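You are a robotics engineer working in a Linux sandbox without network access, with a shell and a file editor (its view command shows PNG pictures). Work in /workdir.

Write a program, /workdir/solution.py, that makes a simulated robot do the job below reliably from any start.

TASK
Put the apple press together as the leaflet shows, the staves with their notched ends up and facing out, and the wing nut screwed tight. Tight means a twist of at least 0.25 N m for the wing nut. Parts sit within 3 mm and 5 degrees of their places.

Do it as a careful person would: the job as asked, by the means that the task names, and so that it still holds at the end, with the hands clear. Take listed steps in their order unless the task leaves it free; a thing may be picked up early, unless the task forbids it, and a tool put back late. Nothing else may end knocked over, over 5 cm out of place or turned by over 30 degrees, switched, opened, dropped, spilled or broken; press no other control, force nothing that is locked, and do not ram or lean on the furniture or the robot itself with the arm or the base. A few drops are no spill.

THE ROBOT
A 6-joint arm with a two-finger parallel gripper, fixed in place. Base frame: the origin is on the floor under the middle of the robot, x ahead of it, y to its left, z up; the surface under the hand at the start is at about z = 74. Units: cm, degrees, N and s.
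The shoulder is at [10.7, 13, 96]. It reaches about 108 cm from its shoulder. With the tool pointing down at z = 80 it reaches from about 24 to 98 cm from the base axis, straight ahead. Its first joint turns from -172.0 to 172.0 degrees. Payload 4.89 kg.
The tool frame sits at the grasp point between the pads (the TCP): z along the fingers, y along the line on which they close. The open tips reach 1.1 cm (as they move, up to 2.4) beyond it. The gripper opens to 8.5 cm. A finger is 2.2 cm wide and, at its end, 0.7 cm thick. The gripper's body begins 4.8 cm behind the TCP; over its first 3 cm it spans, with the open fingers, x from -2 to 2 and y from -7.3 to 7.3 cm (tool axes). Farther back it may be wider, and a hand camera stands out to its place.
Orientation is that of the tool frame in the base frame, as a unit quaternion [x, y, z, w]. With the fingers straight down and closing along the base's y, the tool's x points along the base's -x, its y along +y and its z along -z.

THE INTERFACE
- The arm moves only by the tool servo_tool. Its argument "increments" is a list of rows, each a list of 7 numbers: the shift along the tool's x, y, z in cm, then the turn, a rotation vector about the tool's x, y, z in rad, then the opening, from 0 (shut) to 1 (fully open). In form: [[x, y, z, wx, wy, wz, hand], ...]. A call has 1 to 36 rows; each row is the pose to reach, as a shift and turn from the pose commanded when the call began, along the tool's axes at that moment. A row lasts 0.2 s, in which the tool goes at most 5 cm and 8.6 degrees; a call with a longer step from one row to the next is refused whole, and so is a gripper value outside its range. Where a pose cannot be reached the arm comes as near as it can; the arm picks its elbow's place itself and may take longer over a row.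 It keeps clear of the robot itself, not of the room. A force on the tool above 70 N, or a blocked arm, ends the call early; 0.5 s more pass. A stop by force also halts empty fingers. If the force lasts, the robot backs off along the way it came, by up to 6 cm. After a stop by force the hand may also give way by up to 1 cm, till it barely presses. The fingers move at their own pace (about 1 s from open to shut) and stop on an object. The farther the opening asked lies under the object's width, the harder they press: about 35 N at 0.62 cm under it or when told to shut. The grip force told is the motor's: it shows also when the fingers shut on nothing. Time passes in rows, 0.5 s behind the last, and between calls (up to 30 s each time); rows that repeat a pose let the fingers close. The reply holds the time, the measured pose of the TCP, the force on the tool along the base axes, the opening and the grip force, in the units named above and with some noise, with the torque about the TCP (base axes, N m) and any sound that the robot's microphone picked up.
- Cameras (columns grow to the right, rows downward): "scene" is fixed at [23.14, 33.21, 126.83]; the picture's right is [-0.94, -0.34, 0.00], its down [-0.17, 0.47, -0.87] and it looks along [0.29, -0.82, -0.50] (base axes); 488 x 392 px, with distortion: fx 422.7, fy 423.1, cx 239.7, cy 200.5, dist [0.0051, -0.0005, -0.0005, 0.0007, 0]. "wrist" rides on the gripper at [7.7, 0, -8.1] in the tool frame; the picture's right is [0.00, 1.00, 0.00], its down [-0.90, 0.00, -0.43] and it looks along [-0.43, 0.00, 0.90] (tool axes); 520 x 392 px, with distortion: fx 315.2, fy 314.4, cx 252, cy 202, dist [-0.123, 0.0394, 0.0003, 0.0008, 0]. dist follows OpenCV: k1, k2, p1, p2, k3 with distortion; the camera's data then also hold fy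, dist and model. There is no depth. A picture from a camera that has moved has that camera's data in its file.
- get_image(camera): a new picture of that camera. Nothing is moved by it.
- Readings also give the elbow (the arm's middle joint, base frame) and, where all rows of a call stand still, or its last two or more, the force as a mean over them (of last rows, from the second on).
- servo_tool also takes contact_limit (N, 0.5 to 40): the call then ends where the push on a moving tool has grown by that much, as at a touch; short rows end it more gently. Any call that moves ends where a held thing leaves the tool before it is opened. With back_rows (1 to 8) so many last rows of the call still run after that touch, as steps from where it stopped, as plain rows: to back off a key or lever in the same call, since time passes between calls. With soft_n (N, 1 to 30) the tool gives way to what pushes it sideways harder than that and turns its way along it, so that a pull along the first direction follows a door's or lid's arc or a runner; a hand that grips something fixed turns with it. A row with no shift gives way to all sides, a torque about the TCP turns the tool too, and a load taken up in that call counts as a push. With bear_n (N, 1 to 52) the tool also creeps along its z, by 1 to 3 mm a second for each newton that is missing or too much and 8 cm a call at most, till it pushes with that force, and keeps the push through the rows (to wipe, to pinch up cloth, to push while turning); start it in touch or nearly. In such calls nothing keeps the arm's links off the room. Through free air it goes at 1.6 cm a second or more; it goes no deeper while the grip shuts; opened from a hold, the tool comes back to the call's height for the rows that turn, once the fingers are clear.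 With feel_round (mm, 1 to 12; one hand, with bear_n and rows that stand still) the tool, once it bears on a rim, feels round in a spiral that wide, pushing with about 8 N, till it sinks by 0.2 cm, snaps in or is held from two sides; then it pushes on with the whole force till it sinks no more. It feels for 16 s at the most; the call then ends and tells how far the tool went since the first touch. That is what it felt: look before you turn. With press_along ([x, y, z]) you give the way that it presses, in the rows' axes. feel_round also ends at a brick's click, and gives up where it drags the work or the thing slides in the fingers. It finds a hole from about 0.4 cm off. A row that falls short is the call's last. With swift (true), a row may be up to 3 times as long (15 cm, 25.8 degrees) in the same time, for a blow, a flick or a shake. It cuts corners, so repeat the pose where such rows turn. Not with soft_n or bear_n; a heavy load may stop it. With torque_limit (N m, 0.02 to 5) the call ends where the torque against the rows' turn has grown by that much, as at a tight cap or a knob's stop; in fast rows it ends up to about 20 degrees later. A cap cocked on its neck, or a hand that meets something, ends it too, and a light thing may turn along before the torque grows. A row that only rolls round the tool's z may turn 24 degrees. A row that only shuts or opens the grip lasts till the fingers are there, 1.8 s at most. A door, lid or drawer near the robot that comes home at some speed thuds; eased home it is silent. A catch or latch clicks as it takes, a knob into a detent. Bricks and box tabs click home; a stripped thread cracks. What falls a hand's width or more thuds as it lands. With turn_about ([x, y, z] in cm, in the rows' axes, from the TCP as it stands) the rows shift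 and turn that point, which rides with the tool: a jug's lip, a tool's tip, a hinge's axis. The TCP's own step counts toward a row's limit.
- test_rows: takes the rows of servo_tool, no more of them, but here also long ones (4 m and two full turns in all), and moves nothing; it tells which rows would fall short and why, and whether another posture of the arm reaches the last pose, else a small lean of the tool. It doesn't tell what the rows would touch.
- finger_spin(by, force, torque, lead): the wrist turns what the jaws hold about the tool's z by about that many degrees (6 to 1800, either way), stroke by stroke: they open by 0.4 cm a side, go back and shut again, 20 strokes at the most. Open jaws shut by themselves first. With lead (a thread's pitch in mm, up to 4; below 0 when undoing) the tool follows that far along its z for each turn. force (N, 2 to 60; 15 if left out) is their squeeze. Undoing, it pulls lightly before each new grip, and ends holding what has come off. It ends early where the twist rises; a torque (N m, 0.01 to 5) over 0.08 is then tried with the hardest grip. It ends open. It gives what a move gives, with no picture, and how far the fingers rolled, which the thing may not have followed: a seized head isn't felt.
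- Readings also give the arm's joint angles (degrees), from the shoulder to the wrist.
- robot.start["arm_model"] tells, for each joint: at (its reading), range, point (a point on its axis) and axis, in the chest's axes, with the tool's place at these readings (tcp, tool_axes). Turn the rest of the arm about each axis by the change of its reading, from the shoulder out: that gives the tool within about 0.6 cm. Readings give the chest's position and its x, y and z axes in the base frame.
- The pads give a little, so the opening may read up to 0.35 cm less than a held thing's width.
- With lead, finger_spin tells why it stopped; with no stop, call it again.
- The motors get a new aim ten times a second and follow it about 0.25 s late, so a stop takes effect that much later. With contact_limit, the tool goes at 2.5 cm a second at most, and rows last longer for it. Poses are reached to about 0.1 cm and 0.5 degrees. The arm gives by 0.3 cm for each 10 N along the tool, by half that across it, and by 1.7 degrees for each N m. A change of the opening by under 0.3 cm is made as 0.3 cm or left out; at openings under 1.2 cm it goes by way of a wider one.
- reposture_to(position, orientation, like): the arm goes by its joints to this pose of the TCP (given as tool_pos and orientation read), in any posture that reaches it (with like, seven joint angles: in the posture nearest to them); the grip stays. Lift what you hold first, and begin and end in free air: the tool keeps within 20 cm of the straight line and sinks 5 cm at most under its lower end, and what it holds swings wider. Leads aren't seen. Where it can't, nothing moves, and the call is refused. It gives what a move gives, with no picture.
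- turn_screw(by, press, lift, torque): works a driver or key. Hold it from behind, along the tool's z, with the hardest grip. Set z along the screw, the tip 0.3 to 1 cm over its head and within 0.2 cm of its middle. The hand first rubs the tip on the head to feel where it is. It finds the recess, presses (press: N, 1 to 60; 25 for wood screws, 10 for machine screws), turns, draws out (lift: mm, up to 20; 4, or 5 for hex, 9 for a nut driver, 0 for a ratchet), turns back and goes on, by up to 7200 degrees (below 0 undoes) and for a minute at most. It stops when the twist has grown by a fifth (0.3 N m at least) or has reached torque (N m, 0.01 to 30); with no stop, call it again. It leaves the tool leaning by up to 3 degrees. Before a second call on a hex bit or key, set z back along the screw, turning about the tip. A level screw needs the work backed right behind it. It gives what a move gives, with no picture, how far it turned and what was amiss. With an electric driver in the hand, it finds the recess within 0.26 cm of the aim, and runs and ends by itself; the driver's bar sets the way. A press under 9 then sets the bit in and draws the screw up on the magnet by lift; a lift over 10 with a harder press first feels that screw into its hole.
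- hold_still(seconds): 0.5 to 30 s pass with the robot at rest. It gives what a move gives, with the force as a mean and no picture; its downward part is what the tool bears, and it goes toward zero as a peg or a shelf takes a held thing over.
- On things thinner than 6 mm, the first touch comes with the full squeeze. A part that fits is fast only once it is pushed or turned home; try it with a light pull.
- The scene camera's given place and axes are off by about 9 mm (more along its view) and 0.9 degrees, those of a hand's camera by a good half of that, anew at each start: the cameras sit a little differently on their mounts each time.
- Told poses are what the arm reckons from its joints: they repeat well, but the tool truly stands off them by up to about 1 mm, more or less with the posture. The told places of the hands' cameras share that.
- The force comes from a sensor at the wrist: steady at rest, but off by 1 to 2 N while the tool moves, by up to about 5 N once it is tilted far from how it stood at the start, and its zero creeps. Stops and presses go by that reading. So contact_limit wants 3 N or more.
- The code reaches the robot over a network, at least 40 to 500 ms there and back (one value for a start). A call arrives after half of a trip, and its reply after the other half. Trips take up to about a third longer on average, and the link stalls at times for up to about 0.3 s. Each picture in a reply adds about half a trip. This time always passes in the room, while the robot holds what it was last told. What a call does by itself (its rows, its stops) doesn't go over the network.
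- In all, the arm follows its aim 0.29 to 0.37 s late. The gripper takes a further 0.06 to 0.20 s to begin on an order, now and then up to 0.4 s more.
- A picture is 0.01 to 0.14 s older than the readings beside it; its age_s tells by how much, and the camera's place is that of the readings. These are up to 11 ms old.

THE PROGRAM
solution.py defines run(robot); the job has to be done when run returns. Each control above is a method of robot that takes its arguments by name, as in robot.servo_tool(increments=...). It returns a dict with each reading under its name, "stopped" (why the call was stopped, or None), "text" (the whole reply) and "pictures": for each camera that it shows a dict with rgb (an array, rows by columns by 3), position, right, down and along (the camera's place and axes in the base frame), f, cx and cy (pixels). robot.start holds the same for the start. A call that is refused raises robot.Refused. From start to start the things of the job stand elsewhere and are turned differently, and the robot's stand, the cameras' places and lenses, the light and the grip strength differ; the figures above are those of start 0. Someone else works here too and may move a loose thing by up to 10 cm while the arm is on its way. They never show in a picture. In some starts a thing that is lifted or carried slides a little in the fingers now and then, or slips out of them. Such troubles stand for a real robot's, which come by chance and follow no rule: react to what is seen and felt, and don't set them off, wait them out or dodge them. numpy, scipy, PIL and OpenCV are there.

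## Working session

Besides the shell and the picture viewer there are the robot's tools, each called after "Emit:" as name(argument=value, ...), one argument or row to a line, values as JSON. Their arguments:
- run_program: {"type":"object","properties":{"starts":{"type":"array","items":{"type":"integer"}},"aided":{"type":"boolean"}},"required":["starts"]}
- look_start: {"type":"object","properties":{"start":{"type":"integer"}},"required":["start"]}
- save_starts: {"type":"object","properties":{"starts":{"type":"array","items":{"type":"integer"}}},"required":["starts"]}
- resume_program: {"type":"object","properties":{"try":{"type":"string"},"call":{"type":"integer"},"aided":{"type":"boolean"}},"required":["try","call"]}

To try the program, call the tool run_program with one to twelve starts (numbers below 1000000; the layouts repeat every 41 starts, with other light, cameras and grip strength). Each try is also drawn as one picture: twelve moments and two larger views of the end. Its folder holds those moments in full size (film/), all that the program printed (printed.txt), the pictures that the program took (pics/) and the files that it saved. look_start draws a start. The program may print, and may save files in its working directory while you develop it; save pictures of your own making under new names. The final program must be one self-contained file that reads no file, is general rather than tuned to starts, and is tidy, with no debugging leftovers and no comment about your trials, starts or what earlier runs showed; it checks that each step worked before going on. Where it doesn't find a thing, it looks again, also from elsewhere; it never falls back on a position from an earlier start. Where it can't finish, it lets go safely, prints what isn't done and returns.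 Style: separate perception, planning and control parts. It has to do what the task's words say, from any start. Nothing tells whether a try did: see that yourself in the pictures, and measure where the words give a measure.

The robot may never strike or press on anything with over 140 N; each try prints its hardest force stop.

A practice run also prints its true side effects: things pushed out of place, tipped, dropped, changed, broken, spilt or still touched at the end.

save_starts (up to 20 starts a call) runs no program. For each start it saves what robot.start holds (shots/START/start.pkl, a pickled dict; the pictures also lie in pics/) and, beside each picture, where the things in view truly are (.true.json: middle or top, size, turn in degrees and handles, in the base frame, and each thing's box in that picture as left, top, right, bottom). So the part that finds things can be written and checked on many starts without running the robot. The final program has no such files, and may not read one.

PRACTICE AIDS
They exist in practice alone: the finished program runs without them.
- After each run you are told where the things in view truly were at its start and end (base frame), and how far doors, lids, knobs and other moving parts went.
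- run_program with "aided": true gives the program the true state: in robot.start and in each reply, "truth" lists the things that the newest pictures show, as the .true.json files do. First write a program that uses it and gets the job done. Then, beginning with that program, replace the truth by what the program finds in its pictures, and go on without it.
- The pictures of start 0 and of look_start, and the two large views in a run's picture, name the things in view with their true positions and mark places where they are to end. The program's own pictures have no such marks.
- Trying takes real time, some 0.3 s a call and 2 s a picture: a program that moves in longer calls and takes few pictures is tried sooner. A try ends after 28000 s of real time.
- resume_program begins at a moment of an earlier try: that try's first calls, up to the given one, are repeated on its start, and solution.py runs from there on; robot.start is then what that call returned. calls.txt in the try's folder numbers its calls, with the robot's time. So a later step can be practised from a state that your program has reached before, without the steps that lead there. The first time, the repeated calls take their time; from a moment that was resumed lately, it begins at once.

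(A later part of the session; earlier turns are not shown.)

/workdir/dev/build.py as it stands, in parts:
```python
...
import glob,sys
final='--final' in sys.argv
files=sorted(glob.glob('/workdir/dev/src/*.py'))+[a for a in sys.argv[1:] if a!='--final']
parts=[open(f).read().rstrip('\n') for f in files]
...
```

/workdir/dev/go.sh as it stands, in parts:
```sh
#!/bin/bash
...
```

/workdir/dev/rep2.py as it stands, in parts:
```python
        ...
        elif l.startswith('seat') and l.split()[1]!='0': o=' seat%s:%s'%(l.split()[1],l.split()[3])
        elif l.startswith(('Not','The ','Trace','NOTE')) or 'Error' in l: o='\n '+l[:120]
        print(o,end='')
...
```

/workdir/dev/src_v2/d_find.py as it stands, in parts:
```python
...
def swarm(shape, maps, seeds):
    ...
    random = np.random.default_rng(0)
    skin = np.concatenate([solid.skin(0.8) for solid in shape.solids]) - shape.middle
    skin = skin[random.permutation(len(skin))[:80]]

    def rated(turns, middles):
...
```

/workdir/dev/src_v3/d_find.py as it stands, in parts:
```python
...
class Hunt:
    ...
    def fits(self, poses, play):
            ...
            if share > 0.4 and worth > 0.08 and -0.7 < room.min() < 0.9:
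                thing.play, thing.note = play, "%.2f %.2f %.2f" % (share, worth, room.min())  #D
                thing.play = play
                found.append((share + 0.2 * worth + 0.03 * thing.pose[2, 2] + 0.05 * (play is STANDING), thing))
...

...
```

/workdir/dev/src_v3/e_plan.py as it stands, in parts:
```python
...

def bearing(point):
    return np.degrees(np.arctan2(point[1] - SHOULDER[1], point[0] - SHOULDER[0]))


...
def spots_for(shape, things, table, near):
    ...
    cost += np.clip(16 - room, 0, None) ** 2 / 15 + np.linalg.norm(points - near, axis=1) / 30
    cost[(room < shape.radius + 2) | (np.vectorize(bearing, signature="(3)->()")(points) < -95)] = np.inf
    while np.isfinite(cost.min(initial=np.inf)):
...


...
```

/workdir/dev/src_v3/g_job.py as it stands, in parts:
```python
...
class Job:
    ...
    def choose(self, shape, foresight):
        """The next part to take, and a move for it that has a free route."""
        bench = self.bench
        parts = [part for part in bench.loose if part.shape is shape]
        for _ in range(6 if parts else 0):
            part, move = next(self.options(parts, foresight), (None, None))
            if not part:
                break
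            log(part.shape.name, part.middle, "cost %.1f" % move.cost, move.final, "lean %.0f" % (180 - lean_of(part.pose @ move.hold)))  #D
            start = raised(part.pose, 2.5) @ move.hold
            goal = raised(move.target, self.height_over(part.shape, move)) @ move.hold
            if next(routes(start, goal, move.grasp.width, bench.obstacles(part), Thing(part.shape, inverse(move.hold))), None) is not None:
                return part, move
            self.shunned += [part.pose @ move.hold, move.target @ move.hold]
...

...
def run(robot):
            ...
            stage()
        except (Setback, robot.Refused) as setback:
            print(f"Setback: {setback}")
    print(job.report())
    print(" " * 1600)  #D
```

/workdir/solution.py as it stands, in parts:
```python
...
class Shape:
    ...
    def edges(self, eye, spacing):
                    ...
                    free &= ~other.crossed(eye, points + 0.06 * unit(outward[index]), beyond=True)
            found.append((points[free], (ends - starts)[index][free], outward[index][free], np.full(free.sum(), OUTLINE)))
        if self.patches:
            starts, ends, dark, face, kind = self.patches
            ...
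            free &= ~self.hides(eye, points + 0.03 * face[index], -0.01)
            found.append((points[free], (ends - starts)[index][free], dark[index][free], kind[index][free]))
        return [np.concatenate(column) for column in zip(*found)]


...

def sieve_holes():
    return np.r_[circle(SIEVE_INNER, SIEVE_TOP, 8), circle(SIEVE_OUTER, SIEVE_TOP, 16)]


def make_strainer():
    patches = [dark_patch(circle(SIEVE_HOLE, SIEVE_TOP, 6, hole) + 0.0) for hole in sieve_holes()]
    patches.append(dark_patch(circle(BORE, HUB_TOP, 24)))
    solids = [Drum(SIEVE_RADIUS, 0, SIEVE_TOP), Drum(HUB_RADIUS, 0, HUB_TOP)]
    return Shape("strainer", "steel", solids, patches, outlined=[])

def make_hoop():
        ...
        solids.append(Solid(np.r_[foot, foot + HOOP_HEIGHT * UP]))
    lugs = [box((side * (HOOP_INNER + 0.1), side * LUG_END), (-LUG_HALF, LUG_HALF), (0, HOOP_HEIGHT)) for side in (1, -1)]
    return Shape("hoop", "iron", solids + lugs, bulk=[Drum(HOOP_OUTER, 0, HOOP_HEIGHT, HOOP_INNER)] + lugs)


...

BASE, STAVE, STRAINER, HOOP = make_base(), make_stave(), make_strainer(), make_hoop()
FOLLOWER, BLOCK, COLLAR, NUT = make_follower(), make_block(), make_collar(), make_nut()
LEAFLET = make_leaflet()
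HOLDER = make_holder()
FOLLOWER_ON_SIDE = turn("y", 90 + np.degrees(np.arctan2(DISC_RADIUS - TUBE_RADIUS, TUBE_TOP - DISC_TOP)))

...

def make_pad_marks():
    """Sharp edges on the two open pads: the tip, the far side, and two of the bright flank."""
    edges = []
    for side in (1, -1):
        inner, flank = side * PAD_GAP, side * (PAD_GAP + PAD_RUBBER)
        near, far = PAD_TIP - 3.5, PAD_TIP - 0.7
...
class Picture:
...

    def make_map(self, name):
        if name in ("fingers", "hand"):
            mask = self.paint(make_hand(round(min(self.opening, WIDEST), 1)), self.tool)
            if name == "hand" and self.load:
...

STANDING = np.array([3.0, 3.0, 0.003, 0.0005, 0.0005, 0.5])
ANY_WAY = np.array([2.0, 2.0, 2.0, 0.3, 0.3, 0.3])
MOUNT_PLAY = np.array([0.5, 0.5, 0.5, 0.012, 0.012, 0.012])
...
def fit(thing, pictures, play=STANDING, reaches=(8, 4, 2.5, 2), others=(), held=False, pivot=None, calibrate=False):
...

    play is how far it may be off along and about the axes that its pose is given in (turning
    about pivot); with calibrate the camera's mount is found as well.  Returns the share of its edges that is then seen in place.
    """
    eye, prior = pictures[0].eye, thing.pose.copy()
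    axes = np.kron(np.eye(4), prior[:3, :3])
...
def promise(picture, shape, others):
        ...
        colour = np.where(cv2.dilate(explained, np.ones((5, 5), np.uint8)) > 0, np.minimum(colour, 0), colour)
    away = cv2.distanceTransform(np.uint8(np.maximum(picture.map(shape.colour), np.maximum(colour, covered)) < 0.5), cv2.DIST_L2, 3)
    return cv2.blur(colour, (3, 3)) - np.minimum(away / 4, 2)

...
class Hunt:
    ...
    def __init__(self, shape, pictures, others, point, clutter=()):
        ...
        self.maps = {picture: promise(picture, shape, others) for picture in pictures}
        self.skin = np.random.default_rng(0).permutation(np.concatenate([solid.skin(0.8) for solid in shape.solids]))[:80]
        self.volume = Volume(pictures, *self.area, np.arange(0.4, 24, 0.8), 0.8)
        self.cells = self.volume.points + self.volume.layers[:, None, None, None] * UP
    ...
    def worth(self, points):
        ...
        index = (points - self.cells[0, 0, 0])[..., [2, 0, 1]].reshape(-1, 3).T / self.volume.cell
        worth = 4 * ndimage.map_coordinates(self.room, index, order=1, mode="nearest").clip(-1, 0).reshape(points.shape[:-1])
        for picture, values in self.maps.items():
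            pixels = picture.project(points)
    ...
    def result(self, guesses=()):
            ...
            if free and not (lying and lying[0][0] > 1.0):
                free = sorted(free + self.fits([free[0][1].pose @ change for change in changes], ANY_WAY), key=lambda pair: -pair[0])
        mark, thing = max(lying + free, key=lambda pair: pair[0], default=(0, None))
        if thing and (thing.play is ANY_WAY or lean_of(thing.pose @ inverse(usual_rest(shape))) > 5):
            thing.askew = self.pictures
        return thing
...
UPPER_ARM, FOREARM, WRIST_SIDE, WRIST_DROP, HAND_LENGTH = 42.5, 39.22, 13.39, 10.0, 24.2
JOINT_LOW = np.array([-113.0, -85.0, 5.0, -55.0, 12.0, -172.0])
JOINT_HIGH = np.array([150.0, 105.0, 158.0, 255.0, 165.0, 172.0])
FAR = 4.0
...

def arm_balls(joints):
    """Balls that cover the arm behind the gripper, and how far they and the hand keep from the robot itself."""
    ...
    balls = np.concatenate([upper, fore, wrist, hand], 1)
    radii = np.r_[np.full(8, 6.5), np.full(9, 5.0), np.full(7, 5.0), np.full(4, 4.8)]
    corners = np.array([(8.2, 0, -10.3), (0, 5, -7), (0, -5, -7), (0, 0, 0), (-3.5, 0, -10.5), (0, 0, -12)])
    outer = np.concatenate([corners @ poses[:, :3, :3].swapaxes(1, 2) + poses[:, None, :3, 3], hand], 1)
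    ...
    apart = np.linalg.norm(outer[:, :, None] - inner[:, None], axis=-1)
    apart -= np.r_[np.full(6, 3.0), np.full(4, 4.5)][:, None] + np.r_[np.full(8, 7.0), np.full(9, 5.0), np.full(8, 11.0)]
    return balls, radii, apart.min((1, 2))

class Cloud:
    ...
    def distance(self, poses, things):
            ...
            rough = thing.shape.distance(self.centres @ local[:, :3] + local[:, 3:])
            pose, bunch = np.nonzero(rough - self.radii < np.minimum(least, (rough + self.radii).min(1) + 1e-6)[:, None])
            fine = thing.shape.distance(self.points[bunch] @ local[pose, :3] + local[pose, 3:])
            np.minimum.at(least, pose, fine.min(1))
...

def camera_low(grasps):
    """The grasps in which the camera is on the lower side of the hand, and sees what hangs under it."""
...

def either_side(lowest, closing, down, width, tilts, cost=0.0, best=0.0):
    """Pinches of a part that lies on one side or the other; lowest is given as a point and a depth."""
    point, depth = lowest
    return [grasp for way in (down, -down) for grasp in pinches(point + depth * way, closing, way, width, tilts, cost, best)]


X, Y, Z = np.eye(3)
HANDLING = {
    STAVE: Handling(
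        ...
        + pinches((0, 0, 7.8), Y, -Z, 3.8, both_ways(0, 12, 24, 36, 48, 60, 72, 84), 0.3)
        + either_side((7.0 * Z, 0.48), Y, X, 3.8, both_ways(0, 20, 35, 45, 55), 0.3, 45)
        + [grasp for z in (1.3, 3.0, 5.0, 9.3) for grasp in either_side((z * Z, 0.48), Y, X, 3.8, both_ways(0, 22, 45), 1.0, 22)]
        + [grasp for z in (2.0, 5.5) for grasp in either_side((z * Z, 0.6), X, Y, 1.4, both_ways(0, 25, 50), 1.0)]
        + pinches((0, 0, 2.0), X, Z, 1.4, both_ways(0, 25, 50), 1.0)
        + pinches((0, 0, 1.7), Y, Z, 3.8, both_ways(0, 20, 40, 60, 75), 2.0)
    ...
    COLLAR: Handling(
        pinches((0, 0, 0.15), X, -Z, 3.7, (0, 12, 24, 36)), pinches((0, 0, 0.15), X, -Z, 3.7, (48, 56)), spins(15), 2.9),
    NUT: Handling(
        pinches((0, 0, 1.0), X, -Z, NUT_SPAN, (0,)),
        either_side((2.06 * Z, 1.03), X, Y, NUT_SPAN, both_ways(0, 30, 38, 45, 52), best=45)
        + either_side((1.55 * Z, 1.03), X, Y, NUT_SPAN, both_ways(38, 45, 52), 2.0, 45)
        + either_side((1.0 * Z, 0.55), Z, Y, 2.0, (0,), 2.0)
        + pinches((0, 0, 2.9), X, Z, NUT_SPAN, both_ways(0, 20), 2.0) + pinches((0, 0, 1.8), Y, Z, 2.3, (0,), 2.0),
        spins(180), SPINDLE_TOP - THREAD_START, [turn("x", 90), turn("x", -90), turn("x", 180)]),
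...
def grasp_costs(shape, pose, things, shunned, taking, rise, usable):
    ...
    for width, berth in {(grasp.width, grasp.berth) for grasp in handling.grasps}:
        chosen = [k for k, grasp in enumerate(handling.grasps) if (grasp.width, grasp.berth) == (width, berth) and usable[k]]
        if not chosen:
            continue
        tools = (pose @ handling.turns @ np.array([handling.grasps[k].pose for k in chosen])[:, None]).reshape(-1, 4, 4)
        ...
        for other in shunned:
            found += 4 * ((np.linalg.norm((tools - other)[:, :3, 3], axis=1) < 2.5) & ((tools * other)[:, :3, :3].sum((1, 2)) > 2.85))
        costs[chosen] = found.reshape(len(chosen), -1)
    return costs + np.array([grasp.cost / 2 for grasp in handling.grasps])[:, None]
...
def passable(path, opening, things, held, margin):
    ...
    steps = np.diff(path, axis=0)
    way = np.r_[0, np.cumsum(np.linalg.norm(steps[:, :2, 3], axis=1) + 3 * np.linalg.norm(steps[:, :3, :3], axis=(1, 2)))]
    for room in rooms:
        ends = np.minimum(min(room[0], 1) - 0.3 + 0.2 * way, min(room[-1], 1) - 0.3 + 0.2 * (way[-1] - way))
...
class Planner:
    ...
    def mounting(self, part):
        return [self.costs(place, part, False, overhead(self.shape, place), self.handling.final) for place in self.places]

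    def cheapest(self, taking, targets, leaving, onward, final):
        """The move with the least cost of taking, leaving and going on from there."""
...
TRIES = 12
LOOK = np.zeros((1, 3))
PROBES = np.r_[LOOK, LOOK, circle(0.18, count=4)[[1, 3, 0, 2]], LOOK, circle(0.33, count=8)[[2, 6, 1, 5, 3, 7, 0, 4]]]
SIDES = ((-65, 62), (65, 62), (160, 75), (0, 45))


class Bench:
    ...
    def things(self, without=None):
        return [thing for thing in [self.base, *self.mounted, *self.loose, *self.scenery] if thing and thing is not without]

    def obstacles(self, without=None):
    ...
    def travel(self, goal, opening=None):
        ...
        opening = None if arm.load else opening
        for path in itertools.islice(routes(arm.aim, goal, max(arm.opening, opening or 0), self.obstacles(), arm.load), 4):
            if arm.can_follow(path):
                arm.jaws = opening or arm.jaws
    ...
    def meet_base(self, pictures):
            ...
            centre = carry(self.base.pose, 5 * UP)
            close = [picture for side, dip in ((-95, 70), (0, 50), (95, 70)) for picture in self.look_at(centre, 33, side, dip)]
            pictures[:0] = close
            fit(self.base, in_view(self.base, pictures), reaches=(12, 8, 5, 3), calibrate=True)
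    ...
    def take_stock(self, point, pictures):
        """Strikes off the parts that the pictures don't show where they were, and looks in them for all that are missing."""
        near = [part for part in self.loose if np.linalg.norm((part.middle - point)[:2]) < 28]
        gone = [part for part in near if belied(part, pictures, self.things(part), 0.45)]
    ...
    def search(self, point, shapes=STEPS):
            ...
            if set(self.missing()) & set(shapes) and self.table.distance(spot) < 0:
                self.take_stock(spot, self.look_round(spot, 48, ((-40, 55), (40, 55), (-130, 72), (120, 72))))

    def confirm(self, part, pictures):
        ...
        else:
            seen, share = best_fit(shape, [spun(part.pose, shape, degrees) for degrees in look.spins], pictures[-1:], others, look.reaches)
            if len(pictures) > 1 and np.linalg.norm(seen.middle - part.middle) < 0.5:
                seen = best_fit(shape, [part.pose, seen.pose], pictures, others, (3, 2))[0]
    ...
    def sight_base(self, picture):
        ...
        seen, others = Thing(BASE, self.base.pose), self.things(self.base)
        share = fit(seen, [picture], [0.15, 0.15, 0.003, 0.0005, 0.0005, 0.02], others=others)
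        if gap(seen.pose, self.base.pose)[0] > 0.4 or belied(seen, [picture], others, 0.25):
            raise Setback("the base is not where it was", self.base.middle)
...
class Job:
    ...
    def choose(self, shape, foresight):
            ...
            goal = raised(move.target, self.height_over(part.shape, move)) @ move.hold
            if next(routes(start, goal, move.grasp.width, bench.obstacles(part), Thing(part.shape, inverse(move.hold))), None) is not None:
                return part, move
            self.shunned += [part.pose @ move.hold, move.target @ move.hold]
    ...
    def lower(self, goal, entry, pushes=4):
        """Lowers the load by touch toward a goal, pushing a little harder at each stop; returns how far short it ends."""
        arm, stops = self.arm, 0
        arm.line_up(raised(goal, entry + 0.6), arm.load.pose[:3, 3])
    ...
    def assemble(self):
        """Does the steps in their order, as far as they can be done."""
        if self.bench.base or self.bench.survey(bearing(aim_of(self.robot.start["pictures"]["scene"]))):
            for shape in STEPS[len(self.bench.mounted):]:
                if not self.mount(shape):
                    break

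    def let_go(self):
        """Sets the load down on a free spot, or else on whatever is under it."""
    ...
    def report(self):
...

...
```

```bash
cd /workdir/dev; cat > /tmp/tidy.py <<'E'
import glob
F={f:open(f).read() for f in glob.glob('/workdir/dev/src/*.py')}
def rep(a,b,n=1):
    hits=[f for f in F if a in F[f]]
    assert len(hits)==1 and F[hits[0]].count(a)==n,(a,hits)
    F[hits[0]]=F[hits[0]].replace(a,b)
rep('''            found.append((points[free], (ends - starts)[index][free], outward[index][free], np.full(free.sum(), OUTLINE)))
''','''            index = index[free]
            found.append((points[free], (ends - starts)[index], outward[index], np.full(len(index), OUTLINE)))
''')
rep('''            found.append((points[free], (ends - starts)[index][free], dark[index][free], kind[index][free]))
''','''            index = index[free]
            found.append((points[free], (ends - starts)[index], dark[index], kind[index]))
''')
rep('''    lugs = [box((side * (HOOP_INNER + 0.1), side * LUG_END), (-LUG_HALF, LUG_HALF), (0, HOOP_HEIGHT)) for side in (1, -1)]
''','''    lugs = [box((side * (HOOP_INNER + 0.1), side * LUG_END), (-LUG_HALF, LUG_HALF), (0, HOOP_HEIGHT))
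            for side in (1, -1)]
''')
rep('''def sieve_holes():
    return np.r_[circle(SIEVE_INNER, SIEVE_TOP, 8), circle(SIEVE_OUTER, SIEVE_TOP, 16)]


def make_strainer():
    patches = [dark_patch(circle(SIEVE_HOLE, SIEVE_TOP, 6, hole) + 0.0) for hole in sieve_holes()]
''','''def make_strainer():
    holes = np.r_[circle(SIEVE_INNER, SIEVE_TOP, 8), circle(SIEVE_OUTER, SIEVE_TOP, 16)]
    patches = [dark_patch(circle(SIEVE_HOLE, SIEVE_TOP, 6, hole)) for hole in holes]
''')
rep('''LEAFLET = make_leaflet()
HOLDER = make_holder()
''','''LEAFLET, HOLDER = make_leaflet(), make_holder()
''')
rep('''behind)



def make_pad''','''behind)


def make_pad''')
rep('''    play is how far it may be off along and about the axes that its pose is given in (turning
    about pivot); with calibrate the camera's mount is found as well.  Returns the share of its edges that is then seen in place.
''','''    play is how far it may be off along and about the axes that its pose is given in (turning
    about pivot); with calibrate the camera's mount is found as well.  Returns the share of its
    edges that is then seen in place.
''')
rep('''    def make_map(self, name):
''','''    def make_map(self, name):
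        """The picture in balanced colours ("rgb"), or for each pixel how well it fits the name, from 0 to 1."""
''')
rep('''    away = cv2.distanceTransform(np.uint8(np.maximum(picture.map(shape.colour), np.maximum(colour, covered)) < 0.5), cv2.DIST_L2, 3)
''','''    possible = np.max([picture.map(shape.colour), colour, covered], 0)
    away = cv2.distanceTransform(np.uint8(possible < 0.5), cv2.DIST_L2, 3)
''')
rep('''        self.skin = np.random.default_rng(0).permutation(np.concatenate([solid.skin(0.8) for solid in shape.solids]))[:80]
''','''        skin = np.concatenate([solid.skin(0.8) for solid in shape.solids])
        self.skin = np.random.default_rng(0).permutation(skin)[:80]
''')
rep('''        worth = 4 * ndimage.map_coordinates(self.room, index, order=1, mode="nearest").clip(-1, 0).reshape(points.shape[:-1])
''','''        room = ndimage.map_coordinates(self.room, index, order=1, mode="nearest").reshape(points.shape[:-1])
        worth = 4 * room.clip(-1, 0)
''')
rep('''                thing.play, thing.note = play, "%.2f %.2f %.2f" % (share, worth, room.min())  #D
''','''                thing.note = "%.2f %.2f %.2f" % (share, worth, room.min())  #D
''')
rep('''                free = sorted(free + self.fits([free[0][1].pose @ change for change in changes], ANY_WAY), key=lambda pair: -pair[0])
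        mark, thing = max(lying + free, key=lambda pair: pair[0], default=(0, None))
        if thing:  #D
            log("  hunt %s %.2f" % (shape.name, mark),''','''                free += self.fits([free[0][1].pose @ change for change in changes], ANY_WAY)
                free.sort(key=lambda pair: -pair[0])
        thing = max(lying + free, key=lambda pair: pair[0], default=(0, None))[1]
        if thing:  #D
            log("  hunt %s %.2f" % (shape.name, max(m for m, _ in lying + free)),''')
rep('''    apart -= np.r_[np.full(6, 3.0), np.full(4, 4.5)][:, None] + np.r_[np.full(8, 7.0), np.full(9, 5.0), np.full(8, 11.0)]
''','''    apart -= np.repeat([3.0, 4.5], [6, 4])[:, None] + np.repeat([7.0, 5.0, 11.0], [8, 9, 8])
''')
rep('''    radii = np.r_[np.full(8, 6.5), np.full(9, 5.0), np.full(7, 5.0), np.full(4, 4.8)]
''','''    radii = np.repeat([6.5, 5.0, 5.0, 4.8], [8, 9, 7, 4])
''')
rep('''            pose, bunch = np.nonzero(rough - self.radii < np.minimum(least, (rough + self.radii).min(1) + 1e-6)[:, None])
''','''            bound = np.minimum(least, (rough + self.radii).min(1) + 1e-6)
            pose, bunch = np.nonzero(rough - self.radii < bound[:, None])
''')
rep('''def either_side(lowest, closing, down, width, tilts, cost=0.0, best=0.0):
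    """Pinches of a part that lies on one side or the other; lowest is given as a point and a depth."""
    point, depth = lowest
    return [grasp for way in (down, -down) for grasp in pinches(point + depth * way, closing, way, width, tilts, cost, best)]


''','')
rep('''def camera_low(grasps):''','''def either_side(heights, depth, closing, down, *details):
    """Pinches at some heights of a part that lies on one side or the other, reaching a depth past its axis."""
    return [grasp for height in heights for way in (down, -down)
            for grasp in pinches(height * UP + depth * way, closing, way, *details)]


def camera_low(grasps):''')
rep('''        + either_side((7.0 * Z, 0.48), Y, X, 3.8, both_ways(0, 20, 35, 45, 55), 0.3, 45)
        + [grasp for z in (1.3, 3.0, 5.0, 9.3) for grasp in either_side((z * Z, 0.48), Y, X, 3.8, both_ways(0, 22, 45), 1.0, 22)]
        + [grasp for z in (2.0, 5.5) for grasp in either_side((z * Z, 0.6), X, Y, 1.4, both_ways(0, 25, 50), 1.0)]
''','''        + either_side([7.0], 0.48, Y, X, 3.8, both_ways(0, 20, 35, 45, 55), 0.3, 45)
        + either_side([1.3, 3.0, 5.0, 9.3], 0.48, Y, X, 3.8, both_ways(0, 22, 45), 1.0, 22)
        + either_side([2.0, 5.5], 0.6, X, Y, 1.4, both_ways(0, 25, 50), 1.0)
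''')
rep('''        pinches((0, 0, 0.15), X, -Z, 3.7, (0, 12, 24, 36)), pinches((0, 0, 0.15), X, -Z, 3.7, (48, 56)), spins(15), 2.9),
''','''        pinches((0, 0, 0.15), X, -Z, 3.7, (0, 12, 24, 36)),
        pinches((0, 0, 0.15), X, -Z, 3.7, (48, 56)), spins(15), 2.9),
''')
rep('''        either_side((2.06 * Z, 1.03), X, Y, NUT_SPAN, both_ways(0, 30, 38, 45, 52), best=45)
        + either_side((1.55 * Z, 1.03), X, Y, NUT_SPAN, both_ways(38, 45, 52), 2.0, 45)
        + either_side((1.0 * Z, 0.55), Z, Y, 2.0, (0,), 2.0)
''','''        either_side([2.06], 1.03, X, Y, NUT_SPAN, both_ways(0, 30, 38, 45, 52), 0.0, 45)
        + either_side([1.55], 1.03, X, Y, NUT_SPAN, both_ways(38, 45, 52), 2.0, 45)
        + either_side([1.0], 0.55, Z, Y, 2.0, (0,), 2.0)
''')
rep('''        chosen = [k for k, grasp in enumerate(handling.grasps) if (grasp.width, grasp.berth) == (width, berth) and usable[k]]
''','''        chosen = [k for k, grasp in enumerate(handling.grasps)
                  if usable[k] and (grasp.width, grasp.berth) == (width, berth)]
''')
rep('''            found += 4 * ((np.linalg.norm((tools - other)[:, :3, 3], axis=1) < 2.5) & ((tools * other)[:, :3, :3].sum((1, 2)) > 2.85))
''','''            near = np.linalg.norm((tools - other)[:, :3, 3], axis=1) < 2.5
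            found += 4 * (near & ((tools * other)[:, :3, :3].sum((1, 2)) > 2.85))
''')
rep('''    way = np.r_[0, np.cumsum(np.linalg.norm(steps[:, :2, 3], axis=1) + 3 * np.linalg.norm(steps[:, :3, :3], axis=(1, 2)))]
''','''    lengths = np.linalg.norm(steps[:, :2, 3], axis=1) + 3 * np.linalg.norm(steps[:, :3, :3], axis=(1, 2))
    way = np.r_[0, np.cumsum(lengths)]
''')
rep('''        return [self.costs(place, part, False, overhead(self.shape, place), self.handling.final) for place in self.places]
''','''        return [self.costs(place, part, False, overhead(self.shape, place), self.handling.final)
                for place in self.places]
''')
rep('''        return [thing for thing in [self.base, *self.mounted, *self.loose, *self.scenery] if thing and thing is not without]
''','''        known = [self.base, *self.mounted, *self.loose, *self.scenery]
        return [thing for thing in known if thing and thing is not without]
''')
rep('''        for path in itertools.islice(routes(arm.aim, goal, max(arm.opening, opening or 0), self.obstacles(), arm.load), 4):
''','''        paths = routes(arm.aim, goal, max(arm.opening, opening or 0), self.obstacles(), arm.load)
        for path in itertools.islice(paths, 4):
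''')
rep('''            close = [picture for side, dip in ((-95, 70), (0, 50), (95, 70)) for picture in self.look_at(centre, 33, side, dip)]
''','''            close = [picture for side, dip in BASE_SIDES for picture in self.look_at(centre, 33, side, dip)]
''')
rep('''SIDES = ((-65, 62), (65, 62), (160, 75), (0, 45))
''','''
# From where to look at a point: degrees round from the robot's side, and degrees below level.
SIDES = ((-65, 62), (65, 62), (160, 75), (0, 45))
BASE_SIDES = ((-95, 70), (0, 50), (95, 70))
SEARCH_SIDES = ((-40, 55), (40, 55), (-130, 72), (120, 72))
''')
rep('''self.look_round(spot, 48, ((-40, 55), (40, 55), (-130, 72), (120, 72))))''','''self.look_round(spot, 48, SEARCH_SIDES))''')
rep('''LOOK = np.zeros((1, 3))
''','''
# The offsets at which a part is tried in its place; each LOOK begins with a new picture.
LOOK = np.zeros((1, 3))
''')
rep('''        """Strikes off the parts that the pictures don't show where they were, and looks in them for all that are missing."""
''','''        """Strikes off the parts that the pictures don't show where they were, and hunts for all missing ones."""
''')
rep('''            seen, share = best_fit(shape, [spun(part.pose, shape, degrees) for degrees in look.spins], pictures[-1:], others, look.reaches)
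''','''            poses = [spun(part.pose, shape, degrees) for degrees in look.spins]
            seen, share = best_fit(shape, poses, pictures[-1:], others, look.reaches)
''')
rep('''        share = fit(seen, [picture], [0.15, 0.15, 0.003, 0.0005, 0.0005, 0.02], others=others)
        log("  base %.2f" % share, off''','''        fit(seen, [picture], UNMOVED, others=others)
        log("  base", off''')
rep('''ANY_WAY = np.array(''','''UNMOVED = np.array([0.15, 0.15, 0.003, 0.0005, 0.0005, 0.02])
ANY_WAY = np.array(''')
rep('''STANDING = np.array(''','''# How far a pose may be off in a fit: along three axes, and about them in radians.
STANDING = np.array(''')
rep('''            if next(routes(start, goal, move.grasp.width, bench.obstacles(part), Thing(part.shape, inverse(move.hold))), None) is not None:
''','''            held = Thing(part.shape, inverse(move.hold))
            if next(routes(start, goal, move.grasp.width, bench.obstacles(part), held), None) is not None:
''')
rep('''        """Lowers the load by touch toward a goal, pushing a little harder at each stop; returns how far short it ends."""
''','''        """Lowers the load by touch toward a goal, a little harder after each stop; returns how far short it ends."""
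''')
rep('''        if self.bench.base or self.bench.survey(bearing(aim_of(self.robot.start["pictures"]["scene"]))):
            for shape in STEPS[len(self.bench.mounted):]:
                save_state(self)  #D
                if not self.mount(shape):
                    break
''','''        middle = bearing(aim_of(self.robot.start["pictures"]["scene"]))
        if self.bench.base:  #D
            self.bench.survey = lambda middle: True  #D
        if not self.bench.survey(middle):
            raise Setback("the base of the press was not found")
        for shape in STEPS:
            if len(self.bench.mounted) > (k := locals().get("k", -1) + 1):  #D
                continue  #D
            save_state(self)  #D
            if not self.mount(shape):
                break
''')
rep('''        left = [shape.name for shape in STEPS[len(self.bench.mounted):]]
        lines = self.doubts + ["Not mounted: " + ", ".join(left)] * bool(left)
''','''        left = ", ".join(shape.name for shape in STEPS[len(self.bench.mounted):])
        lines = self.doubts + ([f"Not mounted: {left}."] if left else [])
''')
for f in F: open(f,'w').write(F[f])
E
python3 /tmp/tidy.py && python3 build.py --final; awk 'length>120{print FILENAME": "FNR": "length}' ../solution.py; python3 - <<'E'
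import glob,numpy as np
def load(d):
    g={}; exec('\n'.join(open(f).read() for f in sorted(glob.glob(d+'/*.py'))),g); return g
a,b=load('/workdir/dev/src_v3'),load('/workdir/dev/src')
for (s,h),(t,k) in zip(a['HANDLING'].items(),b['HANDLING'].items()):
    print(s.name,len(h.grasps),len(k.grasps),max(np.abs(x.pose-y.pose).max()+abs(x.cost-y.cost)+abs(x.width-y.width) for x,y in zip(h.grasps,k.grasps)))
q=np.random.default_rng(0).uniform(a['JOINT_LOW'],a['JOINT_HIGH'],(50,6))
print([np.abs(x-y).max() for x,y in zip(a['arm_balls'](q),b['arm_balls'](q))])
for n in ('STRAINER','BASE','HOOP'): print([np.abs(x-y).max() for x,y in zip(a[n].edges(np.array([10.,5,30]),.2),b[n].edges(np.array([10.,5,30]),.2))])
E
```

```text
stave 512 512 0.0
strainer 36 36 0.0
hoop 20 20 0.0
follower 64 64 0.0
block 48 48 0.0
collar 24 24 0.0
wing nut 148 148 0.0
[np.float64(0.0), np.float64(0.0), np.float64(0.0)]
[np.float64(0.0), np.float64(0.0), np.float64(0.0), np.int64(0)]
[np.float64(0.0), np.float64(0.0), np.float64(0.0), np.int64(0)]
[np.float64(0.0), np.float64(0.0), np.float64(0.0), np.int64(0)]
```

```bash
cd /workdir/dev; cat > /tmp/tidy2.py <<'E'
import glob
F={f:open(f).read() for f in glob.glob('/workdir/dev/src/*.py')}
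def rep(a,b,n=1):
    hits=[f for f in F if a in F[f]]
    assert len(hits)==1 and F[hits[0]].count(a)==n,(a,hits)
    F[hits[0]]=F[hits[0]].replace(a,b)
rep('''        middle = bearing(aim_of(self.robot.start["pictures"]["scene"]))
        if self.bench.base:  #D
            self.bench.survey = lambda middle: True  #D
        if not self.bench.survey(middle):
            raise Setback("the base of the press was not found")
        for shape in STEPS:
            if len(self.bench.mounted) > (k := locals().get("k", -1) + 1):  #D
                continue  #D
            save_state(self)  #D
            if not self.mount(shape):
                break
''','''        bench = self.bench
        if bench.base:  #D
            bench.survey = lambda middle: True  #D
        if not bench.survey(bearing(aim_of(self.robot.start["pictures"]["scene"]))):
            raise Setback("the base of the press was not found")
        while len(bench.mounted) < len(STEPS):
            shape = STEPS[len(bench.mounted)]
            save_state(self)  #D
            if not self.mount(shape):
                raise Setback(f"the {shape.name} could not be mounted")
''')
rep('''        except (Setback, robot.Refused) as setback:
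            print(f"Setback: {setback}")
    print(job.report())
    print(" " * 1600)  #D
''','''        except Exception as error:  # whatever ends the work, the hand is still to be emptied and drawn back
            print(f"Stopped: {error}")
            __import__("traceback").print_exc(file=__import__("sys").stdout)  #D
    print("." * 1000)  #D
    print(job.report())
''')
rep('''def bearing(point):
    return np.degrees(np.arctan2(point[1] - SHOULDER[1], point[0] - SHOULDER[0]))
''','''def bearing(points):
    return np.degrees(np.arctan2(points[..., 1] - SHOULDER[1], points[..., 0] - SHOULDER[0]))
''')
rep('''(np.vectorize(bearing, signature="(3)->()")(points) < -95)''','''(bearing(points) < -95)''')
for f in F: open(f,'w').write(F[f])
E
python3 /tmp/tidy2.py; ./go.sh - '{}'; sed -i "s/('Not','The ','Trace','NOTE')/('Not','The ','Trace','NOTE','Stopped')/" rep2.py
cat > judge.py <<'E'
"""judge.py NNN: true end state from the run folder, if told"""
import sys,glob,os
for d in sorted(glob.glob('/workdir/runs/%s_start*'%sys.argv[1])): print(d,[f for f in os.listdir(d) if not f.endswith(('.pkl','.jpg'))])
E
python3 judge.py 033
```

```text
    if rng.random()<RATE.get(a.load.shape.name,RATE['*']): FUSE[:]=int(rng.integ
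RATE={}
/workdir/runs/033_start27 ['film', 'calls.txt', 'solution.py', 'printed.txt', 'pics', 'film.png']
/workdir/runs/033_start36 ['film', 'calls.txt', 'solution.py', 'printed.txt', 'pics', 'film.png']
```

Emit:
run_program(
  starts=[41,42,43,44,45,46,47,48,49,50],
  aided=true,
)

```text
start 41: the program ran to its end; ended at 846 s after 457 calls; force stops 0; side effects: none; picture: runs/034_start41/film.png
truly, at the start (base frame, cm): press base middle [42.8, -50.6, 84.0], turned -87.0 degrees; oak stave middle [63.9, -5.3, 79.5], turned 178.0 degrees; oak stave middle [30.9, -35.3, 79.5], turned 139.0 degrees; oak stave middle [71.0, -21.6, 79.5], turned -147.0 degrees; oak stave middle [53.4, -63.9, 79.5], turned 16.0 degrees; oak stave middle [42.0, -34.1, 79.5], turned -80.0 degrees; oak stave middle [65.1, -33.9, 79.5], turned 36.0 degrees; oak stave middle [35.2, -11.9, 79.5], turned 49.0 degrees; oak stave middle [45.7, -18.5, 79.5], turned 165.0 degrees; steel strainer middle [63.6, -44.2, 75.2], turned 86.0 degrees; iron hoop middle [36.7, -83.2, 74.9], turned -157.0 degrees; beech follower middle [65.9, -75.0, 78.6], turned -47.0 degrees; pressing block middle [35.8, -22.8, 75.2], turned -95.0 degrees; brass collar middle [45.4, -25.5, 74.6], turned -110.0 degrees; wing nut middle [48.1, -6.2, 75.2], turned -160.0 degrees; stave holder middle [56.0, -23.0, 75.3], turned -90.0 degrees
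truly, at the end (base frame, cm): press base middle [42.8, -50.5, 84.0], turned -88.0 degrees; oak stave middle [50.0, -50.2, 82.5], turned 92.0 degrees; oak stave middle [39.4, -46.4, 82.5], turned -132.0 degrees; oak stave middle [48.4, -54.6, 82.5], turned 47.0 degrees; oak stave middle [43.7, -44.4, 82.5], turned -178.0 degrees; oak stave middle [39.8, -55.0, 82.5], turned -43.0 degrees; oak stave middle [37.8, -50.7, 82.5], turned -88.0 degrees; oak stave middle [48.0, -46.0, 82.5], turned 137.0 degrees; oak stave middle [44.1, -56.6, 82.5], turned 2.0 degrees; iron hoop middle [43.9, -50.5, 86.5], turned 92.0 degrees; beech follower middle [43.8, -50.5, 84.0], turned 9.0 degrees; pressing block middle [43.9, -50.5, 89.8], turned -88.0 degrees; brass collar middle [43.9, -50.5, 91.6], turned 7.0 degrees; wing nut middle [43.9, -50.5, 93.9], turned 165.0 degrees
.02, 0.05] t 744.8  [-1.7, -2.0, 5.0] 5.56 
   turn 790 [-0.08 -0.04 -0.1 ] [-0.2, -0.13, 0.06] t 754.6  [-2.2, -1.0, 2.0] 5.56 
   turn 971 [-0.08 -0.04 -0.08] [-0.02, -0.02, 0.03] t 763.8  [-0.8, 1.2, 2.8] 5.56 
   turn 1150 [-0.03 -0.03 -0.08] [-0.06, 0.01, 0.05] t 773.0  [-0.6, 0.9, 2.3] 5.56 
   turn 1330 [-0.03 -0.05 -0.08] [-0.27, -0.1, 0.06] t 782.0  [-0.1, 0.8, 0.9] 5.56 
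   turn 1511 [-0.07 -0.06 -0.08] [-0.04, 0.01, 0.03] t 791.6  [-0.5, 1.3, 3.1] 5.56 
   turn 1691 [-0.06 -0.03 -0.08] [0.06, -0.04, 0.03] t 800.8  [-0.6, -0.1, 2.0] 5.56 
   turn 1871 [-0.1  -0.04 -0.11] [0.06, 0.0, 0.04] t 810.6  [-0.4, -0.6, 3.6] 5.56 
   turn 2051 [-0.05 -0.04 -0.08] [-0.22, -0.15, 0.05] t 819.8  [-1.2, 1.5, 4.6] 5.56 
   turn 2173 [-0.05 -0.02 -0.07] [0.05, 0.07, -0.3] t 829.4 stopped in row 9: the torque grew by the amount asked; the commanded pose is now the measured one [0.5, 0.2, 1.1] 5.56 
   twist [-0.05, -0.5, 0.32]
   twist [-0.04, -0.41, 0.42]
   twist [-0.1, -0.26, 0.58]
   tight after 2172.9096437239446
    support strainer 0.00 of 0
    support stave 0.50 of 103
    support stave 0.37 of 81
    support stave 0.62 of 57
    support stave 0.43 of 67
    support stave 0.23 of 60
    support stave 0.38 of 123
    support stave 0.42 of 86
    support stave 0.42 of 85
    support hoop 0.83 of 376
    support follower 0.98 of 38
    support block 0.63 of 151
    support collar 0.41 of 41
    support wing nut 0.89 of 106
........................................................................................................................................................................................................................................................................................................................................................................................................................................................................................................................................................................................................................................................................................................................................................................................................................................................................................................................................................................................................................................
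The press is put together and its wing nut is tight.

start 42: the program ran to its end; ended at 862 s after 443 calls; force stops 0; side effects: none; picture: runs/034_start42/film.png
truly, at the start (base frame, cm): press base middle [75.1, -35.8, 84.0], turned 179.0 degrees; oak stave middle [87.9, -2.9, 79.5], turned 41.0 degrees; oak stave middle [45.9, 0.0, 79.5], turned -122.0 degrees; oak stave middle [48.2, -16.6, 79.5], turned 165.0 degrees; oak stave middle [56.4, -51.3, 79.5], turned 1.0 degrees; oak stave middle [78.6, -21.2, 79.5], turned 111.0 degrees; oak stave middle [59.9, 3.4, 79.5], turned -46.0 degrees; oak stave middle [57.9, -19.6, 79.5], turned -148.0 degrees; oak stave middle [73.2, 13.5, 79.5], turned 159.0 degrees; steel strainer middle [69.7, -57.5, 75.2], turned -76.0 degrees; iron hoop middle [52.0, -65.0, 74.9], turned 77.0 degrees; beech follower middle [69.4, -71.7, 78.6], turned -174.0 degrees; pressing block middle [58.7, -38.4, 75.2], turned -42.0 degrees; brass collar middle [52.0, -8.8, 74.6], turned 107.0 degrees; wing nut middle [60.8, -8.3, 75.2], turned 78.0 degrees; stave holder middle [71.0, -8.0, 75.3], turned -90.0 degrees
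truly, at the end (base frame, cm): press base middle [75.0, -35.8, 84.0], turned 179.0 degrees; oak stave middle [70.8, -32.6, 82.5], turned -136.0 degrees; oak stave middle [81.1, -37.1, 82.5], turned 89.0 degrees; oak stave middle [75.2, -30.9, 82.5], turned 179.0 degrees; oak stave middle [70.6, -41.2, 82.5], turned -46.0 degrees; oak stave middle [68.9, -36.9, 82.5], turned -91.0 degrees; oak stave middle [74.9, -43.1, 82.5], turned -2.0 degrees; oak stave middle [79.2, -41.4, 82.5], turned 43.0 degrees; oak stave middle [79.4, -32.8, 82.5], turned 134.0 degrees; iron hoop middle [75.1, -37.0, 86.5], turned -2.0 degrees; beech follower middle [75.0, -37.0, 84.0], turned -15.0 degrees; pressing block middle [75.0, -37.1, 89.8], turned 178.0 degrees; brass collar middle [75.0, -37.0, 91.6], turned -107.0 degrees; wing nut middle [75.0, -37.0, 93.9], turned -163.0 degrees; leaflet middle [98.4, -40.8, 87.3], turned -90.0 degrees
9.6  [0.2, -0.3, 4.7] 5.55 
   turn 610 [-0.01  0.01 -0.12] [0.13, -0.06, 0.03] t 759.8  [-0.2, -0.9, 3.6] 5.55 
   turn 790 [ 0.05  0.01 -0.11] [0.01, -0.05, 0.04] t 769.0  [-0.2, -0.1, 3.0] 5.55 
   turn 970 [ 0.09  0.14 -0.05] [0.02, 0.07, 0.05] t 778.5  [3.2, 1.0, 2.8] 5.55 
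   turn 1150 [ 0.13  0.16 -0.06] [0.06, 0.0, 0.05] t 788.4  [4.6, 2.0, 2.1] 5.55 
   turn 1330 [ 0.22  0.28 -0.11] [0.04, -0.03, 0.05] t 798.4  [6.9, -0.3, 5.2] 5.55 
   turn 1510 [ 0.26  0.3  -0.11] [-0.09, -0.2, 0.05] t 808.0  [6.0, 0.0, 1.7] 5.55 
   turn 1689 [ 0.26  0.32 -0.1 ] [0.13, -0.08, 0.07] t 817.6  [7.9, -0.9, 2.4] 5.55 
   turn 1869 [ 0.25  0.3  -0.06] [0.12, 0.12, 0.06] t 827.7  [8.6, -0.8, 3.6] 5.55 
   turn 2048 [ 0.15  0.23 -0.09] [0.1, 0.09, 0.04] t 837.8  [4.9, 1.3, 3.7] 5.55 
   turn 2171 [ 0.09  0.24 -0.05] [0.01, -0.1, -0.35] t 847.0 stopped in row 9: the torque grew by the amount asked; the commanded pose is now the measured one [1.6, -2.3, 1.2] 5.55 
   twist [0.04, -0.25, 0.43]
   tight after 2171.2638544193587
    support strainer 0.00 of 0
    support stave 0.45 of 53
    support stave 0.44 of 84
    support stave 0.32 of 113
    support stave 0.38 of 86
    support stave 0.30 of 72
    support stave 0.32 of 88
    support stave 0.47 of 63
    support stave 0.52 of 101
    support hoop 0.78 of 366
    support follower 0.95 of 41
    support block 0.56 of 155
    support collar 0.25 of 77
    support wing nut 0.91 of 112
........................................................................................................................................................................................................................................................................................................................................................................................................................................................................................................................................................................................................................................................................................................................................................................................................................................................................................................................................................................................................................................
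The press is put together and its wing nut is tight.

start 43: the program ran to its end; ended at 953 s after 472 calls; force stops 0; side effects: none; picture: runs/034_start43/film.png
truly, at the start (base frame, cm): press base middle [81.6, -3.3, 84.0], turned -45.0 degrees; oak stave middle [83.2, 30.9, 79.5], turned 170.0 degrees; oak stave middle [71.7, 28.4, 79.5], turned -56.0 degrees; oak stave middle [64.9, 2.2, 79.5], turned -59.0 degrees; oak stave middle [88.8, 13.1, 79.5], turned 88.0 degrees; oak stave middle [44.3, 29.3, 79.5], turned 28.0 degrees; oak stave middle [52.5, -2.5, 79.5], turned -149.0 degrees; oak stave middle [44.6, 9.2, 79.5], turned 178.0 degrees; oak stave middle [49.6, 30.8, 79.5], turned 124.0 degrees; steel strainer middle [71.6, -18.6, 75.2], turned -152.0 degrees; iron hoop middle [94.0, -25.8, 74.9], turned 91.0 degrees; beech follower middle [105.2, -10.2, 78.6], turned -131.0 degrees; pressing block middle [58.7, 10.5, 75.2], turned -105.0 degrees; brass collar middle [65.4, 41.4, 74.6], turned -15.0 degrees; wing nut middle [60.8, -5.3, 75.2], turned 82.0 degrees
truly, at the end (base frame, cm): press base middle [81.6, -3.3, 84.0], turned -45.0 degrees; oak stave middle [86.7, 1.9, 82.5], turned 136.0 degrees; oak stave middle [76.3, -2.5, 82.5], turned -89.0 degrees; oak stave middle [86.7, -6.8, 82.5], turned 45.0 degrees; oak stave middle [78.1, -6.8, 82.5], turned -45.0 degrees; oak stave middle [88.4, -2.4, 82.5], turned 90.0 degrees; oak stave middle [78.1, 1.9, 82.5], turned -135.0 degrees; oak stave middle [82.4, -8.5, 82.5], turned 0.0 degrees; oak stave middle [82.4, 3.6, 82.5], turned -180.0 degrees; iron hoop middle [82.3, -2.4, 86.5], turned 136.0 degrees; beech follower middle [82.4, -2.5, 84.0], turned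 -144.0 degrees; pressing block middle [82.4, -2.5, 89.8], turned -45.0 degrees; brass collar middle [82.4, -2.5, 91.6], turned -57.0 degrees; wing nut middle [82.4, -2.4, 93.9], turned -139.0 degrees
2] t 835.0  [2.0, 1.2, 2.0] 5.56 
   turn 610 [ 0.    0.09 -0.09] [0.04, 0.01, 0.03] t 844.8  [1.9, 1.4, 4.1] 5.56 
   turn 790 [ 0.03  0.22 -0.07] [0.01, -0.15, 0.03] t 855.2  [2.8, 3.4, 3.9] 5.56 
   turn 970 [ 0.08  0.26 -0.1 ] [0.01, 0.04, 0.03] t 865.4  [2.8, 1.6, 3.7] 5.56 
   turn 1150 [ 0.06  0.24 -0.1 ] [0.05, 0.01, 0.05] t 875.3  [3.1, 0.6, 2.0] 5.56 
   turn 1330 [ 0.05  0.25 -0.07] [0.09, 0.04, 0.04] t 885.7  [3.5, 1.1, 3.6] 5.56 
   turn 1510 [ 0.05  0.22 -0.05] [0.07, -0.04, 0.04] t 896.1  [3.8, 1.1, 2.3] 5.56 
   turn 1689 [ 0.07  0.28 -0.07] [0.06, 0.03, 0.06] t 906.6  [5.1, 3.3, 4.0] 5.56 
   turn 1870 [ 0.07  0.35 -0.08] [0.03, 0.03, 0.05] t 917.3  [7.0, 1.6, 3.9] 5.56 
   turn 2050 [ 0.08  0.33 -0.07] [0.07, 0.06, 0.05] t 927.9  [6.5, 1.6, 4.1] 5.56 
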